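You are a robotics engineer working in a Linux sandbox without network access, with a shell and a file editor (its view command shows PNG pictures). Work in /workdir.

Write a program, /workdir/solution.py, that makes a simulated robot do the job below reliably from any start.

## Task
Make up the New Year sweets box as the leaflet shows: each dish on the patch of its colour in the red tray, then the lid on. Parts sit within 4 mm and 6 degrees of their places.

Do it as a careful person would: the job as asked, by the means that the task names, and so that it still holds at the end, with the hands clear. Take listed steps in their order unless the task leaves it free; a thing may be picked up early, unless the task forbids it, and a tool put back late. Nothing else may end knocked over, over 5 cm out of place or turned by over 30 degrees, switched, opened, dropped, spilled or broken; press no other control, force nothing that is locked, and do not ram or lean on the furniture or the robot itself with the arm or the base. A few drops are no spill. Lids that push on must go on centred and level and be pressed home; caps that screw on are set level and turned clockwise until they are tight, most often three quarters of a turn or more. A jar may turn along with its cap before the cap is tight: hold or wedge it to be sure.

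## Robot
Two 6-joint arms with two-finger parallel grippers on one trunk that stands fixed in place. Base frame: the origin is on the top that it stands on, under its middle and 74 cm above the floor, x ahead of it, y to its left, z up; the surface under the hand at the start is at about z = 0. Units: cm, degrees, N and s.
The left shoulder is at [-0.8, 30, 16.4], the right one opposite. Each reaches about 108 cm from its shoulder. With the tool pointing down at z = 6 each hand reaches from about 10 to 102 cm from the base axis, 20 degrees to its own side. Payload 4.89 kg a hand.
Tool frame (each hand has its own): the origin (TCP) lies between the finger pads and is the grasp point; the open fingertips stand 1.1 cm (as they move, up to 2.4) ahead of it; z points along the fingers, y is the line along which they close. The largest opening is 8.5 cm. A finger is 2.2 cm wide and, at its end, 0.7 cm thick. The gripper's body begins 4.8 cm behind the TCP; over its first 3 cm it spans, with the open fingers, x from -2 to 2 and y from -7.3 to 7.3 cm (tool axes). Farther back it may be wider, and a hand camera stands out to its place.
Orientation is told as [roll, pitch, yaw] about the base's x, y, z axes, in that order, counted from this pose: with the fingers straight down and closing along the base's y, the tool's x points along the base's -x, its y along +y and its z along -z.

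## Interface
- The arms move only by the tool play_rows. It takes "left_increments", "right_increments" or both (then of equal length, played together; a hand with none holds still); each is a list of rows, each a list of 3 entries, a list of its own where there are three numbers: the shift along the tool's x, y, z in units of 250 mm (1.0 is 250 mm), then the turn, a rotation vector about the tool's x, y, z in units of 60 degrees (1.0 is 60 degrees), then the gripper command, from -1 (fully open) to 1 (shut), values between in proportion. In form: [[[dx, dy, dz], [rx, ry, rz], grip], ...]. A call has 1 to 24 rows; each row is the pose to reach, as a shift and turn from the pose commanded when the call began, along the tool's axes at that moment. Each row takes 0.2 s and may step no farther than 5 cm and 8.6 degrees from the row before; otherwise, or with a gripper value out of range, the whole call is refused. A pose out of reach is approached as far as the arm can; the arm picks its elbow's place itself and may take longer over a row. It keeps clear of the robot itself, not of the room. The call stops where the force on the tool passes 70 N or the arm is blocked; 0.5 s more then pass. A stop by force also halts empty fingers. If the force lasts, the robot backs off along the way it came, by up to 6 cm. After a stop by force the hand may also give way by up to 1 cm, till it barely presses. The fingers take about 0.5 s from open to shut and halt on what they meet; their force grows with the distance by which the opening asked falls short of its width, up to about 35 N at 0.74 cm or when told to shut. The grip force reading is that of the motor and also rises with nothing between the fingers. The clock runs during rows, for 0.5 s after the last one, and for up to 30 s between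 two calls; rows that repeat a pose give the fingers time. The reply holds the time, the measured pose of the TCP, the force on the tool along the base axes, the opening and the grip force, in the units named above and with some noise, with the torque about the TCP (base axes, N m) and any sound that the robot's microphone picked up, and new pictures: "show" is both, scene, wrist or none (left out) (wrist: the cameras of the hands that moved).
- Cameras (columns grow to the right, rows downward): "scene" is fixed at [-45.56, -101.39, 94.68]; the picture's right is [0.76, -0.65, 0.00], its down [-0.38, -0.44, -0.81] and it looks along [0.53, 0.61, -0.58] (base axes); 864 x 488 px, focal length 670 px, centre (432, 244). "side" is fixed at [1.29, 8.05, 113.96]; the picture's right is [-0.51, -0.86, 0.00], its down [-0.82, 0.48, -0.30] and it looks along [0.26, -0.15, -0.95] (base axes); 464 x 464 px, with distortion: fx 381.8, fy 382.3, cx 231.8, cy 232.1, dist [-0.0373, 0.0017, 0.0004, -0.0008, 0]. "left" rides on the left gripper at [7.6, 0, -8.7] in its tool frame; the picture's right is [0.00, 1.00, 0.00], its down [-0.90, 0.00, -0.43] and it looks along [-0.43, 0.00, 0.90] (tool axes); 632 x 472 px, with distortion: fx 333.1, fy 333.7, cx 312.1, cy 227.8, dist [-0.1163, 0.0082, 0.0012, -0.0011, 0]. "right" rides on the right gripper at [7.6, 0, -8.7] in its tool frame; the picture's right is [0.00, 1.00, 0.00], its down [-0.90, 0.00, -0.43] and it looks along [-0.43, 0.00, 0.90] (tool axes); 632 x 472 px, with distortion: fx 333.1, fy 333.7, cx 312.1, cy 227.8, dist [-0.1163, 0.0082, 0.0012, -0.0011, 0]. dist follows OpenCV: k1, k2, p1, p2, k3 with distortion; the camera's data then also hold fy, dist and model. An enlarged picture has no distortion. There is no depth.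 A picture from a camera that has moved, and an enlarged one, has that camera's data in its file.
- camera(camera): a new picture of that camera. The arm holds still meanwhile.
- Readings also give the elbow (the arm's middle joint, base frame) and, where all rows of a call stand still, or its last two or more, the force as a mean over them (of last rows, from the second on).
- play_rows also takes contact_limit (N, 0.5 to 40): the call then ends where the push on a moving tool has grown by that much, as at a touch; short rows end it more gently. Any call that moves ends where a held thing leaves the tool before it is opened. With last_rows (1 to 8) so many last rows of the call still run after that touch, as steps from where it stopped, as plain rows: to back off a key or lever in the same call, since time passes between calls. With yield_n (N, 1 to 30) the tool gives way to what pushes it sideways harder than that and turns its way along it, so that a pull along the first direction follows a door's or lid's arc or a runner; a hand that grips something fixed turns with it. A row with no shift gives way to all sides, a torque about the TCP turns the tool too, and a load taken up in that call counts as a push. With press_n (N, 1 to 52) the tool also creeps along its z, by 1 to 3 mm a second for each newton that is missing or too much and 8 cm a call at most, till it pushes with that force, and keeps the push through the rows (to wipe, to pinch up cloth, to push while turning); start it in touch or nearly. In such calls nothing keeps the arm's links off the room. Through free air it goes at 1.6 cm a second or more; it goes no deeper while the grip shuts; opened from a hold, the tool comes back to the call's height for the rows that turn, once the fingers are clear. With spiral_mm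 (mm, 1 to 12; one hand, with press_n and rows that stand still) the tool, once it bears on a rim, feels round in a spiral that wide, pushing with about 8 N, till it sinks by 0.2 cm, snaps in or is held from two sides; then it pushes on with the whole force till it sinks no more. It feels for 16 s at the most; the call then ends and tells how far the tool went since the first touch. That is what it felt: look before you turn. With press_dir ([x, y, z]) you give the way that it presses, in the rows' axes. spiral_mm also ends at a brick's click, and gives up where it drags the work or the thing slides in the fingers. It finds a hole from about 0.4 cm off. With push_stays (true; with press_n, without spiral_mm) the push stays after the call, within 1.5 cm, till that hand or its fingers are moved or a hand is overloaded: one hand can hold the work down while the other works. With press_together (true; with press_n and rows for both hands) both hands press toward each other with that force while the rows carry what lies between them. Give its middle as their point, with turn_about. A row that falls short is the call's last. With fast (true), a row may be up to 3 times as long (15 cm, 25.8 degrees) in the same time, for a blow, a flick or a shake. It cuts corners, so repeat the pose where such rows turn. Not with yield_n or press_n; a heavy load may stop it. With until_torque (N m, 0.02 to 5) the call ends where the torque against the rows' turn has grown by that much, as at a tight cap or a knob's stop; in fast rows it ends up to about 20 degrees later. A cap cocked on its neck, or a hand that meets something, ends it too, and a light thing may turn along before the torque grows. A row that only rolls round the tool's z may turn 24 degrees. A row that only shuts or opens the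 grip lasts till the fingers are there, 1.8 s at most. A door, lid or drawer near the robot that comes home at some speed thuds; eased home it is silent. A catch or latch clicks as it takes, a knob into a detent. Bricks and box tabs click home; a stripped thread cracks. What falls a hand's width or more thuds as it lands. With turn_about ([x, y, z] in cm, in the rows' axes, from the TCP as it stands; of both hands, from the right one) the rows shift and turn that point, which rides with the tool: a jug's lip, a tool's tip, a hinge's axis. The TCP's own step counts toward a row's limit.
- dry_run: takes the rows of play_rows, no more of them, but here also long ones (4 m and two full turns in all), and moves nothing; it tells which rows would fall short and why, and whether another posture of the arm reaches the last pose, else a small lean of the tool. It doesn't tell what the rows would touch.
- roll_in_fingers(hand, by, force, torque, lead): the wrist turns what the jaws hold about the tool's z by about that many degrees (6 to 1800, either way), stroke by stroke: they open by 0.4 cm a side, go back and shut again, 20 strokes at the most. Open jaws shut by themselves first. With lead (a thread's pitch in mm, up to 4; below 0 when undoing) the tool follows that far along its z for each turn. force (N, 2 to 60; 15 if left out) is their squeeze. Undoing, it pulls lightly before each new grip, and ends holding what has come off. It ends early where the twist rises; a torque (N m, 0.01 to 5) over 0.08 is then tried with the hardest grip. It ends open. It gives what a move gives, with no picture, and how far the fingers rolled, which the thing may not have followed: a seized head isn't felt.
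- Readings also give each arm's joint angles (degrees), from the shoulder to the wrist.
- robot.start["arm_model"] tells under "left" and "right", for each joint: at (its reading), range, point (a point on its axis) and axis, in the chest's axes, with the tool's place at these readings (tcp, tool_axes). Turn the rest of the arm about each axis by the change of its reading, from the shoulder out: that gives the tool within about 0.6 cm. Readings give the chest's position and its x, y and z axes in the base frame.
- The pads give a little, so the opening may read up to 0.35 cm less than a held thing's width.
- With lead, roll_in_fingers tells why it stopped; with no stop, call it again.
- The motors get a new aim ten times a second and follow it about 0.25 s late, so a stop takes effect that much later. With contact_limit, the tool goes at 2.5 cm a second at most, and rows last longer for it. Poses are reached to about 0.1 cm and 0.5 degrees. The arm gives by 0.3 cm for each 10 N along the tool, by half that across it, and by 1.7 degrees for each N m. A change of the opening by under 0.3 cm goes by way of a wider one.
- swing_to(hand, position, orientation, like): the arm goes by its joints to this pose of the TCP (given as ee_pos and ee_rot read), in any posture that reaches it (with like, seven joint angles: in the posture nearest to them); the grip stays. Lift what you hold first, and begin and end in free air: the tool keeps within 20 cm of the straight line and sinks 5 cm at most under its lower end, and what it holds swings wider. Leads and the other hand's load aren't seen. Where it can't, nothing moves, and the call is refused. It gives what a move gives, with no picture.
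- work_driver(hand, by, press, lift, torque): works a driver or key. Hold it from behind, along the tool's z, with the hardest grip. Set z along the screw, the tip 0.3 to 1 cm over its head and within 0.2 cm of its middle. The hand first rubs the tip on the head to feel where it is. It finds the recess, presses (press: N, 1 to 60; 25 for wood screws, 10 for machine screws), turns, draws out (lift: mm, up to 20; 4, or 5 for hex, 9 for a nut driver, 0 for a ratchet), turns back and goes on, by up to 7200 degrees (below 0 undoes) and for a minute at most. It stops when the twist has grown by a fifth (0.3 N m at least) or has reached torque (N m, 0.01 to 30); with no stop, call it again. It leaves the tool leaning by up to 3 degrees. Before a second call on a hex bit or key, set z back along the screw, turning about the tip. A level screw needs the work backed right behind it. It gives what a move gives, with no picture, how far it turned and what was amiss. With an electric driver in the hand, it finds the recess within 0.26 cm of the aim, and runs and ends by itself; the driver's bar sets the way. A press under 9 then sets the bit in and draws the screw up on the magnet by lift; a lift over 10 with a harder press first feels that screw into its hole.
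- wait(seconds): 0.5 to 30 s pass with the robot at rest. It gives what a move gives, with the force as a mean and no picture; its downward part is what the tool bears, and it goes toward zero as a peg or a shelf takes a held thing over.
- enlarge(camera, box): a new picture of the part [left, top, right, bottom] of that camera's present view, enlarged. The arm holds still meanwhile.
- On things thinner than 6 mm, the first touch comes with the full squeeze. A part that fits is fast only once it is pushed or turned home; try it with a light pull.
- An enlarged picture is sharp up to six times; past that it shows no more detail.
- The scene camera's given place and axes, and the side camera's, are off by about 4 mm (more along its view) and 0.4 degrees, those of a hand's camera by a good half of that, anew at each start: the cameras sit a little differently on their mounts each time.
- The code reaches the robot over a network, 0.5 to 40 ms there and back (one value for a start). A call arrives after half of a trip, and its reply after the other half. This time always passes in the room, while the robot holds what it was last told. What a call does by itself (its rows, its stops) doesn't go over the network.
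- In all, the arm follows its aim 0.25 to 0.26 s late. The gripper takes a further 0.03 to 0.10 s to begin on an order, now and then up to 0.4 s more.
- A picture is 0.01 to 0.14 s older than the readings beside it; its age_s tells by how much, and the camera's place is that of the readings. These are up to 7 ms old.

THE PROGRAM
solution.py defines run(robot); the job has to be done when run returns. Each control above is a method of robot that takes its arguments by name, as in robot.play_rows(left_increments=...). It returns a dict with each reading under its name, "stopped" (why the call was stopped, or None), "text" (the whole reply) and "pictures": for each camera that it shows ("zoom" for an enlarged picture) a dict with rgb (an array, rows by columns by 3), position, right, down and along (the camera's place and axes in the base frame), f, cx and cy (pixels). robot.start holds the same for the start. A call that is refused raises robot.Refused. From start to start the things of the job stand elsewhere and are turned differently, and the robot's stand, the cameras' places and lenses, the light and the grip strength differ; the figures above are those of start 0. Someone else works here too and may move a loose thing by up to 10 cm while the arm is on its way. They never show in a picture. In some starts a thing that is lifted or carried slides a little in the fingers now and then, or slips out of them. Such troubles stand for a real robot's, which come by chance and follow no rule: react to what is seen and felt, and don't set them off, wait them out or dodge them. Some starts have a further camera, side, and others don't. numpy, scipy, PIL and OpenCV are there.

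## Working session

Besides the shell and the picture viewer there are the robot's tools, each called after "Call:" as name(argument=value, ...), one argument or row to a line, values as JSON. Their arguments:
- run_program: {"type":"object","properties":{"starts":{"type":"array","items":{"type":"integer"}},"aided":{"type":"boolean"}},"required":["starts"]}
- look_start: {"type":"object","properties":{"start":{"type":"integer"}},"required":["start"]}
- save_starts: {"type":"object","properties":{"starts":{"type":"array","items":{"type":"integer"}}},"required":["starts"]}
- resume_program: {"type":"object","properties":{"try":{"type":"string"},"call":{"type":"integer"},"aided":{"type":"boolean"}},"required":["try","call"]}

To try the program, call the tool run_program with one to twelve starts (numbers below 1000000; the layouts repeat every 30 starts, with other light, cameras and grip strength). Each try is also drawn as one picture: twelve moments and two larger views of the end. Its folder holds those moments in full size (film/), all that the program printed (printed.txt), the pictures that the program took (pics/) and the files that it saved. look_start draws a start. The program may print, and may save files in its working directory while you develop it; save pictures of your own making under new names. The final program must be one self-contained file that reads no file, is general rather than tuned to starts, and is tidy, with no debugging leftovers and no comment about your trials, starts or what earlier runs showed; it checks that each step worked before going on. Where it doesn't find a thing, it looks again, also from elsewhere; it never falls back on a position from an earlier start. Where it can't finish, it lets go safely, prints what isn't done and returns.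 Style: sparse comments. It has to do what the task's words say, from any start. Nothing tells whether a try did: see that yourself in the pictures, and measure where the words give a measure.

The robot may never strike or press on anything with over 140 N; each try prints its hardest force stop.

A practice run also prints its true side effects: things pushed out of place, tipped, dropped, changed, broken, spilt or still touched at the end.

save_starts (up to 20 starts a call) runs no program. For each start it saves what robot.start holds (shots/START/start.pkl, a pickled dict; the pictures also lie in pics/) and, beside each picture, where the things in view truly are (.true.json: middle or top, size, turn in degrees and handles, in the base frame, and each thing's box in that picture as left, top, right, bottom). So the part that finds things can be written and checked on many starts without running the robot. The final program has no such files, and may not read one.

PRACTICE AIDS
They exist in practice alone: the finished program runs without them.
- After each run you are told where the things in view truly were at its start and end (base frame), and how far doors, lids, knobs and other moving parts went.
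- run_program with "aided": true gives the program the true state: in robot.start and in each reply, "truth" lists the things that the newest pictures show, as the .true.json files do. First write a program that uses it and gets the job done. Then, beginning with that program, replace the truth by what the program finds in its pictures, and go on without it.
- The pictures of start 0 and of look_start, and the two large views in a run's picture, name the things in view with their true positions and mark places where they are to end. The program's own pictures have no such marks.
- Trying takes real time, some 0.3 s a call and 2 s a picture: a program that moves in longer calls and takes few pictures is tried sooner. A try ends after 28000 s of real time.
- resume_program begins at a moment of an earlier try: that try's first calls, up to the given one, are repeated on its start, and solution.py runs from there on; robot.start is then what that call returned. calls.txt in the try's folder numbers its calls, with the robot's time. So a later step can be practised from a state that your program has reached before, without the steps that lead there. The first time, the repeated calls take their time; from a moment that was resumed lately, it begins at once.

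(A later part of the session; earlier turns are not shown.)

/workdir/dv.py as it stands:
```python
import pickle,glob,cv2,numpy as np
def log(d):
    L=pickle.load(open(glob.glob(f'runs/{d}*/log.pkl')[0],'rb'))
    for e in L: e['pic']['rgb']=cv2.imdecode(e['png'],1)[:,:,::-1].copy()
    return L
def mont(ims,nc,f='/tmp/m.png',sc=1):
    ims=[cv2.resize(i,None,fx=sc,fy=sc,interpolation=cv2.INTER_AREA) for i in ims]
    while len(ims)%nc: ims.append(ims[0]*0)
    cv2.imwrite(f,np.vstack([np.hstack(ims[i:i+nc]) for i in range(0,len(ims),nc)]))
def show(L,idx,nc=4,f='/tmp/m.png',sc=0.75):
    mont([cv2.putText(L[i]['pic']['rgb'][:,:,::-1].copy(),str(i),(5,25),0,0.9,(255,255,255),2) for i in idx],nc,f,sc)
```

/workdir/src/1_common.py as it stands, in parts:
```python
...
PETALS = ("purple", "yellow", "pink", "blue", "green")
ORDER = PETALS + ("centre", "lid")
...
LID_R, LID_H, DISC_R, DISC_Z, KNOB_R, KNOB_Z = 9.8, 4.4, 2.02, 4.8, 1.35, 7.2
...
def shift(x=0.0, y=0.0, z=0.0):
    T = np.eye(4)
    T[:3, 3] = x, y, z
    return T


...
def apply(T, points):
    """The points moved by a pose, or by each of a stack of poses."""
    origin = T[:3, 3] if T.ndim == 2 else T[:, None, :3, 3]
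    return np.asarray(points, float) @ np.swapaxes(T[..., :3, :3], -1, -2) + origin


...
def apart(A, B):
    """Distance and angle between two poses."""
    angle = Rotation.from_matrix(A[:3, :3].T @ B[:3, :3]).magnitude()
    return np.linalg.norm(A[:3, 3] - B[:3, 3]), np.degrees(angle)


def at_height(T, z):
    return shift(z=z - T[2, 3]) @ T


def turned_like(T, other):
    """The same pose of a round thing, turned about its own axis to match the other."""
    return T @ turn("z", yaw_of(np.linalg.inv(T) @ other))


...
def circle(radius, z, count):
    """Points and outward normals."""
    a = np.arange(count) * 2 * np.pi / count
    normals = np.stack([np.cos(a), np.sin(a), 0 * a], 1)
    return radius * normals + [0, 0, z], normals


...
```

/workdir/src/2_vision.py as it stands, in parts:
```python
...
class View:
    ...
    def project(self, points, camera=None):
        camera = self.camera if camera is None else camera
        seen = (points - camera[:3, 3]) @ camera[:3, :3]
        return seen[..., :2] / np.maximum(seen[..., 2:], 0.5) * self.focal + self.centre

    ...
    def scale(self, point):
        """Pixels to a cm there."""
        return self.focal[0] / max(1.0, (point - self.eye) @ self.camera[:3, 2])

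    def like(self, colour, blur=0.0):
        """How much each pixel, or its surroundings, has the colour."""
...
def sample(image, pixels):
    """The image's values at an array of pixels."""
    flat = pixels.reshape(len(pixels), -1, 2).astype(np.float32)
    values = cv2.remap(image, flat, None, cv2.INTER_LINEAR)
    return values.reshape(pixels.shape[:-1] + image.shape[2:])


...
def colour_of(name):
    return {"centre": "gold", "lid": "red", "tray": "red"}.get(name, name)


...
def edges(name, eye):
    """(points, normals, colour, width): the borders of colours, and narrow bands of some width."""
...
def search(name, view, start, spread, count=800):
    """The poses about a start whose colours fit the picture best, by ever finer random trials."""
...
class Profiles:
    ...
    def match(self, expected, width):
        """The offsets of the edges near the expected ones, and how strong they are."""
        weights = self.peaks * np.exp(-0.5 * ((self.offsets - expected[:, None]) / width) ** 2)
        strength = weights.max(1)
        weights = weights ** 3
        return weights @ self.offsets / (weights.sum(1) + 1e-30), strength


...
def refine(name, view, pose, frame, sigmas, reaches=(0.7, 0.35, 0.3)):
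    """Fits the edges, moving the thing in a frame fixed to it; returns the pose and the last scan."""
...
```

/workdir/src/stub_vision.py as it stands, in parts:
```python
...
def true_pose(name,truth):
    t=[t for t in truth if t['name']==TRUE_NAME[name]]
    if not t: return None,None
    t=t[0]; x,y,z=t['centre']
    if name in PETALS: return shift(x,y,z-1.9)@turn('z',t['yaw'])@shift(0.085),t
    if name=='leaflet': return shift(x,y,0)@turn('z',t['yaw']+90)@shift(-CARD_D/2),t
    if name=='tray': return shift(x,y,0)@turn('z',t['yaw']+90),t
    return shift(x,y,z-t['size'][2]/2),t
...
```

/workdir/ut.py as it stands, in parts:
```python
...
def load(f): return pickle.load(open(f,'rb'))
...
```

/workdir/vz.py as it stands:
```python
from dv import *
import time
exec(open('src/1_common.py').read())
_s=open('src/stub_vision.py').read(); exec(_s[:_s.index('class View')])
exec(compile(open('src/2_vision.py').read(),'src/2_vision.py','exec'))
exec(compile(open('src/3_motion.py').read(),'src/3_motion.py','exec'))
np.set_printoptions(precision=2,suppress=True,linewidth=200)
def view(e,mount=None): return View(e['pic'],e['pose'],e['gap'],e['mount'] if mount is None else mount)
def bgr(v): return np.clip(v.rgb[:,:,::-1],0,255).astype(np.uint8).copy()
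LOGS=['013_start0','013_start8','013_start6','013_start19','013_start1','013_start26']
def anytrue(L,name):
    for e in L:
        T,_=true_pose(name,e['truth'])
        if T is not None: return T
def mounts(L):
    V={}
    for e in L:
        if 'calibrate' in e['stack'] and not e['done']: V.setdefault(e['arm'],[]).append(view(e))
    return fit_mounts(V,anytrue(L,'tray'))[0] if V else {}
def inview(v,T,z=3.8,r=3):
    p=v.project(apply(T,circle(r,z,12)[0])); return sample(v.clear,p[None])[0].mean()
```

View /tmp/m.png

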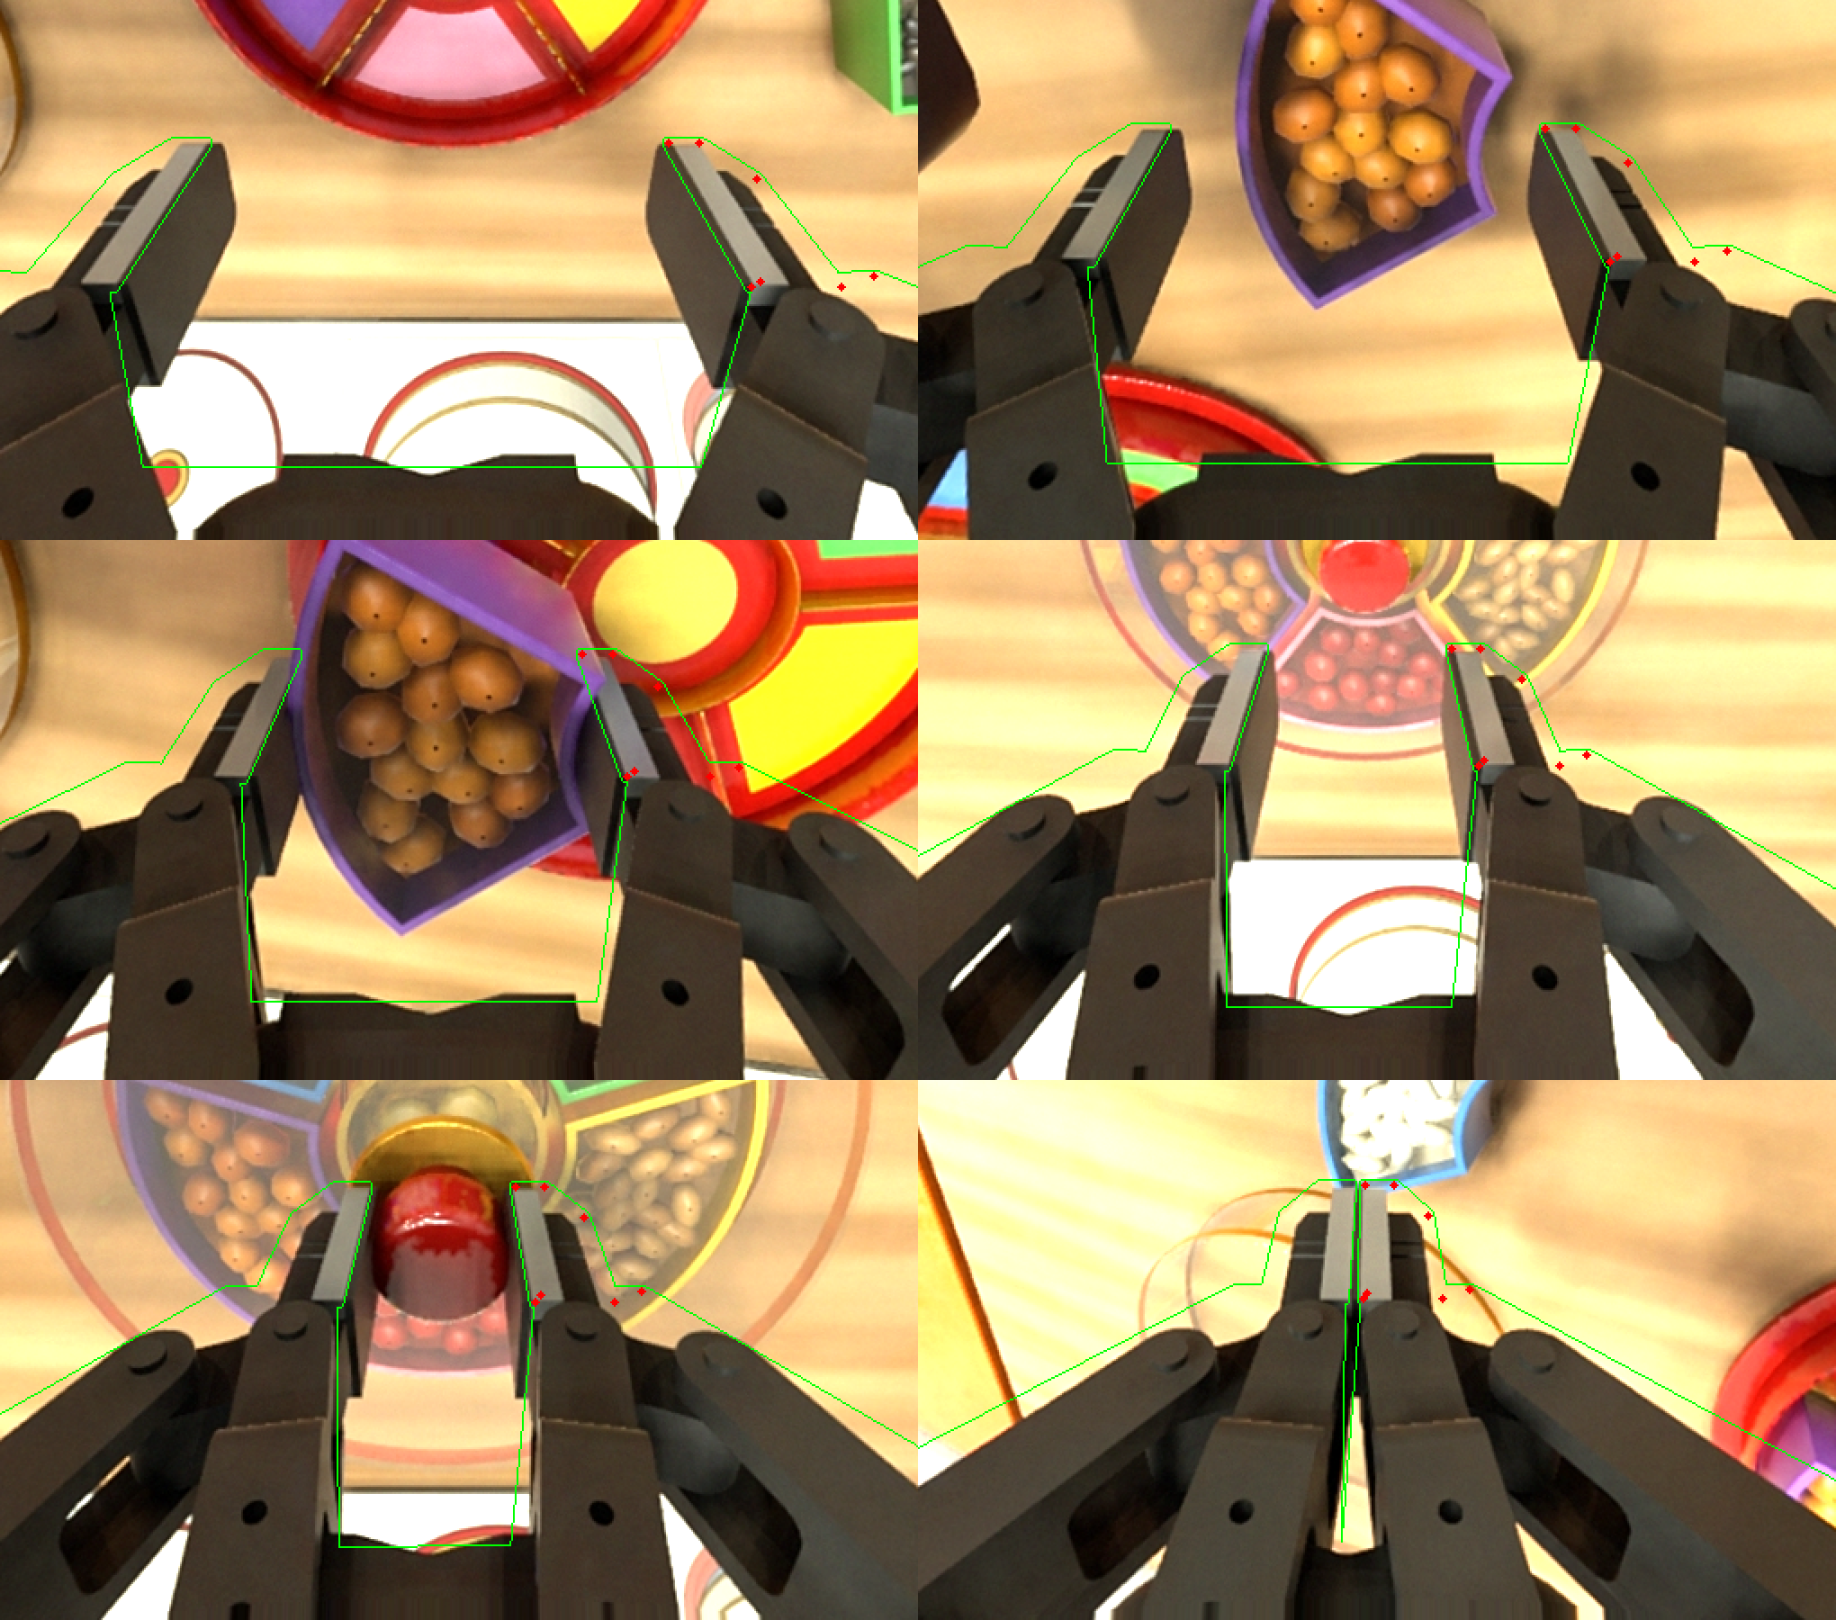

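```bash
cd /workdir; cat >> src/2_vision.py <<'E'


# ---------------------------------------------------------------- finding things

TABLE_GRID = np.stack(np.meshgrid(np.arange(-8, 70, 0.5), np.arange(-72, 72, 0.5), 0, indexing="ij"), -1)[:, :, 0]
LEVEL = np.array([1, 1, 0, 0, 0, 1])


def seeds(name, view):
    """Places on the table where there is a blob of the thing's colour and about its size."""
    def blurred(colour, z, size):
        return cv2.GaussianBlur(sample(view.like(colour, 1), view.project(TABLE_GRID + [0, 0, z])), (0, 0), 2 * size)

    colour = colour_of(name)
    if name == "lid":
        blobs = np.minimum(blurred(colour, 6.5, 1.0) - blurred(colour, 6.5, 3.0), blurred("gold", DISC_Z, 1.5))
    elif name == "centre":
        blobs = blurred(colour, 3.0, 1.8) - blurred(colour, 3.0, 4.5)
    else:
        blobs = blurred(colour, *((1.0, 6.5) if name == "tray" else (3.0, 2.6)))
    tops = np.argwhere((blobs == cv2.dilate(blobs, np.ones((9, 9), np.uint8))) & (blobs > 0.04))
    return [shift(*TABLE_GRID[i, j]) for i, j in sorted(tops, key=lambda top: -blobs[tuple(top)])[:5]]


def quality(scan):
    """How well the edges that are in sight agree with the picture; nothing if too few are."""
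    strength = scan.match(np.zeros(len(scan.points)), scan.pixel + 0.03)[1]
    groups = [scan.clear & (scan.group == k) for k in np.unique(scan.group)]
    return [strength[group].mean() if group.any() else 0 for group in groups], scan.clear[scan.group == 0].mean()
E
cat > t6.py <<'E'
from vz import *
import sys
R=[]
for d in sys.argv[1:]:
    L=log(d); M=mounts(L); TR=anytrue(L,'tray')
    for i,e in enumerate(L):
        if e['holds']: continue
        v=view(e,M.get(e['arm']))
        for n in ORDER+(('tray',) if not e['done'] else ()):
            T,t=true_pose(n,e['truth'])
            vis=0 if T is None else inview(v,T,{'lid':7,'tray':0.6}.get(n,3.8),{'lid':1,'tray':7}.get(n,3))
            C=[]; t0=time.time()
            for s in seeds(n,v):
                if n!='tray' and np.linalg.norm((s-TR)[:2,3])<(2 if n=='lid' else 8): s=at_height(s,0.6)
                P,sc=search(n,v,s,LEVEL*[2.5,2.5,0,0,0,180],1200)
                if sc<0.15: continue
                P,scan=refine(n,v,P,shift(),LEVEL*[1,1,0,0,0,10]+0.01)
                q,cl=quality(scan)
                err=(99,99) if T is None else apart(P,T if n in PETALS+('tray',) else turned_like(T,P))
                C.append(dict(sc=sc,q=q,cl=cl,err=err,P=P))
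            R.append(dict(d=d,i=i,n=n,vis=vis,C=C,t=time.time()-t0,tilt=t and t['tilt'],dist=T is not None and np.linalg.norm(T[:3,3]-v.eye)))
pickle.dump(R,open('/tmp/R_%s.pkl'%sys.argv[1],'wb'))
E
export OMP_NUM_THREADS=1 OPENBLAS_NUM_THREADS=1; (time python3 t6.py 013_start0 013_start8 013_start6) 2>&1 | tail -5 & python3 t6.py 013_start19 013_start1 013_start26 2>&1 | tail; wait
```

```text
real	9m24.582s
user	7m47.277s
sys	0m2.032s
```

```bash
cd /workdir; cat > t7.py <<'E'
import pickle,numpy as np
np.set_printoptions(precision=2,suppress=True,linewidth=200)
R=sum([pickle.load(open('/tmp/R_%s.pkl'%d,'rb')) for d in ('013_start0','013_start19')],[])
for n in ('purple','yellow','pink','blue','green','centre','lid','tray'):
    r=[x for x in R if x['n']==n]
    good=lambda c:c['err'][0]<0.8 and c['err'][1]<6
    vis=[x for x in r if x['vis']>0.9 and not x['tilt']]
    miss=[(x['d'][4:],x['i'],int(x['dist'])) for x in vis if not any(map(good,x['C']))]
    G=np.array([[c['sc'],c['q'][0],c['cl']] for x in vis for c in x['C'] if good(c)])
    B=sorted([(round(c['q'][0],2),round(float(c['sc']),2),round(c['cl'],1),x['d'][4:],x['i'],round(c['err'][0],1)) for x in r for c in x['C'] if not good(c) and c['cl']>0.6 and not x['tilt']],reverse=True)
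    print(n,len(vis),'time',np.mean([x['t'] for x in r]).round(2),'miss',miss)
    print('  good sc',np.percentile(G[:,0],[0,5,20,50]),'q',np.percentile(G[:,1],[0,5,20,50]))
    print('  bad',len(B),[tuple(float(y) if not isinstance(y,(str,int)) else y for y in b) for b in B[:7]])
    print('  bad by sc',[tuple(float(y) if not isinstance(y,(str,int)) else y for y in b) for b in sorted(B,key=lambda b:-b[1])[:5]])
E
python3 t7.py
```

```text
purple 86 time 0.4 miss [('start0', 51, 23)]
  good sc [0.28 0.76 1.   1.09] q [0.14 0.49 0.59 0.67]
  bad 58 [(0.56, 0.6, 0.6, 'start0', 42, 0.8), (0.53, 0.89, 0.7, 'start19', 35, 0.9), (0.46, 0.86, 0.7, 'start26', 32, 1.0), (0.39, 0.58, 0.9, 'start0', 37, 0.9), (0.38, 1.05, 1.0, 'start26', 56, 0.8), (0.36, 1.08, 1.0, 'start0', 51, 0.9), (0.22, 0.55, 0.9, 'start1', 9, 1.6)]
  bad by sc [(0.36, 1.08, 1.0, 'start0', 51, 0.9), (0.38, 1.05, 1.0, 'start26', 56, 0.8), (0.53, 0.89, 0.7, 'start19', 35, 0.9), (0.46, 0.86, 0.7, 'start26', 32, 1.0), (0.56, 0.6, 0.6, 'start0', 42, 0.8)]
yellow 59 time 0.59 miss [('start0', 57, 24), ('start0', 63, 25), ('start6', 26, 21), ('start6', 44, 26), ('start19', 35, 22), ('start19', 73, 25), ('start26', 32, 21), ('start26', 64, 36)]
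  good sc [0.58 0.8  1.03 1.19] q [0.21 0.37 0.58 0.7 ]
  bad 191 [(0.6, 1.09, 0.9, 'start0', 17, 1.3), (0.6, 0.71, 0.6, 'start6', 46, 1.2), (0.54, 0.71, 0.7, 'start0', 30, 0.8), (0.36, 0.43, 0.6, 'start6', 55, 1.3), (0.34, 0.48, 0.6, 'start6', 47, 1.2), (0.33, 0.41, 0.7, 'start6', 49, 1.1), (0.29, 0.57, 1.0, 'start6', 26, 0.6)]
  bad by sc [(0.6, 1.09, 0.9, 'start0', 17, 1.3), (0.6, 0.71, 0.6, 'start6', 46, 1.2), (0.54, 0.71, 0.7, 'start0', 30, 0.8), (0.29, 0.57, 1.0, 'start6', 26, 0.6), (0.26, 0.52, 1.0, 'start19', 35, 0.4)]
pink 47 time 0.7 miss [('start0', 63, 27), ('start19', 73, 27), ('start26', 70, 26)]
  good sc [0.66 0.76 0.9  0.96] q [0.39 0.54 0.59 0.7 ]
  bad 266 [(0.61, 0.78, 0.7, 'start0', 42, 0.9), (0.34, 0.69, 1.0, 'start8', 4, 19.5), (0.34, 0.27, 0.8, 'start26', 70, 0.9), (0.33, 0.6, 1.0, 'start26', 5, 18.7), (0.32, 0.73, 1.0, 'start0', 4, 14.0), (0.32, 0.69, 1.0, 'start6', 1, 17.4), (0.32, 0.59, 1.0, 'start8', 5, 19.0)]
  bad by sc [(0.61, 0.78, 0.7, 'start0', 42, 0.9), (0.32, 0.73, 1.0, 'start0', 4, 14.0), (0.22, 0.7, 1.0, 'start0', 1, 22.6), (0.34, 0.69, 1.0, 'start8', 4, 19.5), (0.32, 0.69, 1.0, 'start6', 1, 17.4)]
blue 36 time 0.74 miss [('start0', 5, 47)]
  good sc [0.66 0.84 1.01 1.07] q [0.36 0.5  0.58 0.61]
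  bad 144 [(0.14, 0.23, 0.7, 'start26', 2, 63.1), (0.12, 0.4, 1.0, 'start19', 36, 26.5), (0.12, 0.23, 0.9, 'start8', 5, 28.5), (0.11, 0.28, 1.0, 'start1', 4, 55.0), (0.11, 0.25, 0.9, 'start26', 5, 29.0), (0.11, 0.25, 0.9, 'start0', 5, 27.3), (0.11, 0.22, 1.0, 'start6', 3, 52.5)]
  bad by sc [(0.09, 0.46, 1.0, 'start0', 36, 6.0), (0.12, 0.4, 1.0, 'start19', 36, 26.5), (0.08, 0.4, 1.0, 'start0', 33, 6.0), (0.09, 0.36, 0.9, 'start0', 34, 5.8), (0.01, 0.36, 1.0, 'start1', 3, 38.7)]
green 77 time 1.04 miss [('start19', 25, 35)]
  good sc [0.58 0.78 0.94 1.02] q [0.4  0.51 0.59 0.66]
  bad 142 [(0.44, 0.61, 1.0, 'start19', 25, 0.9), (0.19, 0.32, 1.0, 'start6', 4, 93.6), (0.18, 0.33, 1.0, 'start6', 4, 93.2), (0.18, 0.27, 0.8, 'start6', 2, 1.7), (0.17, 0.31, 1.0, 'start19', 4, 93.9), (0.15, 0.29, 0.9, 'start26', 61, 6.1), (0.13, 0.28, 1.0, 'start26', 4, 49.6)]
  bad by sc [(0.44, 0.61, 1.0, 'start19', 25, 0.9), (0.01, 0.39, 1.0, 'start6', 60, 16.6), (0.01, 0.39, 1.0, 'start6', 58, 16.7), (0.01, 0.39, 1.0, 'start6', 56, 16.7), (0.01, 0.39, 1.0, 'start6', 54, 16.7)]
centre 47 time 0.73 miss [('start0', 63, 24), ('start19', 73, 24)]
  good sc [0.59 1.01 1.06 1.13] q [0.22 0.31 0.43 0.51]
  bad 458 [(0.4, 0.56, 1.0, 'start26', 5, 26.6), (0.38, 0.71, 1.0, 'start26', 1, 26.9), (0.38, 0.71, 1.0, 'start0', 1, 20.2), (0.37, 0.69, 1.0, 'start19', 3, 17.5), (0.35, 0.7, 1.0, 'start1', 2, 32.0), (0.35, 0.64, 1.0, 'start26', 2, 26.9), (0.34, 0.78, 1.0, 'start26', 44, 13.6)]
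  bad by sc [(0.15, 0.93, 1.0, 'start26', 3, 48.6), (0.06, 0.82, 0.7, 'start6', 4, 47.1), (0.24, 0.8, 1.0, 'start0', 4, 19.4), (0.27, 0.79, 1.0, 'start8', 4, 20.6), (0.34, 0.78, 1.0, 'start26', 44, 13.6)]
lid 29 time 0.75 miss []
  good sc [0.92 0.95 0.98 1.04] q [0.23 0.28 0.43 0.56]
  bad 491 [(0.41, 0.57, 0.6, 'start26', 5, 47.2), (0.41, 0.47, 0.7, 'start26', 1, 43.9), (0.4, 0.51, 0.6, 'start26', 27, 47.9), (0.38, 0.57, 1.0, 'start0', 1, 33.5), (0.38, 0.54, 1.0, 'start8', 5, 24.5), (0.37, 0.73, 1.0, 'start26', 1, 47.0), (0.37, 0.51, 0.6, 'start26', 27, 48.1)]
  bad by sc [(0.0, 0.99, 1.0, 'start19', 67, 32.8), (0.0, 0.98, 1.0, 'start26', 64, 42.0), (0.0, 0.98, 1.0, 'start0', 57, 27.9), (0.0, 0.97, 1.0, 'start26', 27, 60.0), (0.35, 0.96, 1.0, 'start19', 0, 38.0)]
tray 50 time 0.55 miss []
  good sc [0.68 0.95 1.11 1.19] q [0.03 0.13 0.56 0.65]
  bad 20 [(0.72, 1.11, 1.0, 'start26', 3, 99), (0.69, 1.26, 1.0, 'start1', 4, 99), (0.64, 0.95, 1.0, 'start19', 4, 99), (0.61, 1.0, 0.6, 'start26', 0, 99), (0.58, 0.6, 1.0, 'start6', 4, 99), (0.55, 1.29, 1.0, 'start26', 2, 99), (0.32, 0.39, 0.7, 'start26', 3, 99)]
  bad by sc [(0.55, 1.29, 1.0, 'start26', 2, 99), (0.69, 1.26, 1.0, 'start1', 4, 99), (0.72, 1.11, 1.0, 'start26', 3, 99), (0.61, 1.0, 0.6, 'start26', 0, 99), (0.64, 0.95, 1.0, 'start19', 4, 99)]
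```

```bash
cd /workdir; cat >> vz.py <<'E'
def draw(im,v,n,P,col):
    for g in edges(n,apply(np.linalg.inv(P),v.eye)):
        for p in v.project(apply(P,g[0])): cv2.circle(im,(int(p[0]*8),int(p[1]*8)),9,col,-1,cv2.LINE_AA,3)
def panel(v,n,c,r,poses,label,like=None):
    im=bgr(v); p=v.project(np.array([c]))[0]; h=r*v.scale(np.array(c)); k=360/(2*h)
    A=np.array([[k,0,180-k*p[0]],[0,k,180-k*p[1]]]); im=cv2.warpAffine(np.clip(im*1.25,0,255).astype(np.uint8),A,(360,360),flags=cv2.INTER_CUBIC)
    lk=cv2.warpAffine((v.like(like or colour_of(n))*255).astype(np.uint8),A,(360,360)); lk=cv2.cvtColor(lk,cv2.COLOR_GRAY2BGR)
    for P,col in poses:
        for g in edges(n,apply(np.linalg.inv(P),v.eye)):
            for q in v.project(apply(P,g[0])):
                q=A@np.r_[q,1]
                for x in (im,lk): cv2.circle(x,(int(q[0]*8),int(q[1]*8)),12,col,-1,cv2.LINE_AA,3)
    cv2.putText(im,label,(3,16),0,0.5,(255,255,255),1,cv2.LINE_AA)
    return np.hstack([im,lk])
_LC={}
def LM(d):
    if d not in _LC: L=log(d); _LC[d]=L,mounts(L)
    return _LC[d]
E
cat > t8.py <<'E'
from vz import *
R=sum([pickle.load(open('/tmp/R_%s.pkl'%d,'rb')) for d in ('013_start0','013_start19')],[])
ims=[]
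for d,i,n,bad in [('0',57,'yellow',0),('6',26,'yellow',0),('6',44,'yellow',0),('19',35,'yellow',0),('26',64,'yellow',0),('0',5,'blue',0),('19',0,'lid',1),('26',1,'lid',1),('26',1,'centre',1),('26',44,'centre',1),('8',4,'pink',1),('19',25,'green',0)]:
    d='013_start'+d; L,M=LM(d); e=L[i]; v=view(e,M.get(e['arm'])); x=[x for x in R if (x['d'],x['i'],x['n'])==(d,i,n)][0]; T,_=true_pose(n,e['truth'])
    C=x['C']
    if bad: C=[max([c for c in C if c['err'][0]>2],key=lambda c:c['sc']*c['q'][0])]; c=C[0]['P'][:3,3]+[0,0,3]
    else: c=T[:3,3]+[0,0,3]
    ims.append(panel(v,n,c,8,[(c_['P'],(0,0,255)) for c_ in C]+[(T,(0,255,0))],f'{d[9:]} {i} {n} '+' '.join('%.2f'%q for q in (C[0]['q'] if C else []))))
mont(ims,3,sc=0.9)
E
python3 t8.py
```

```text
(no output)
```

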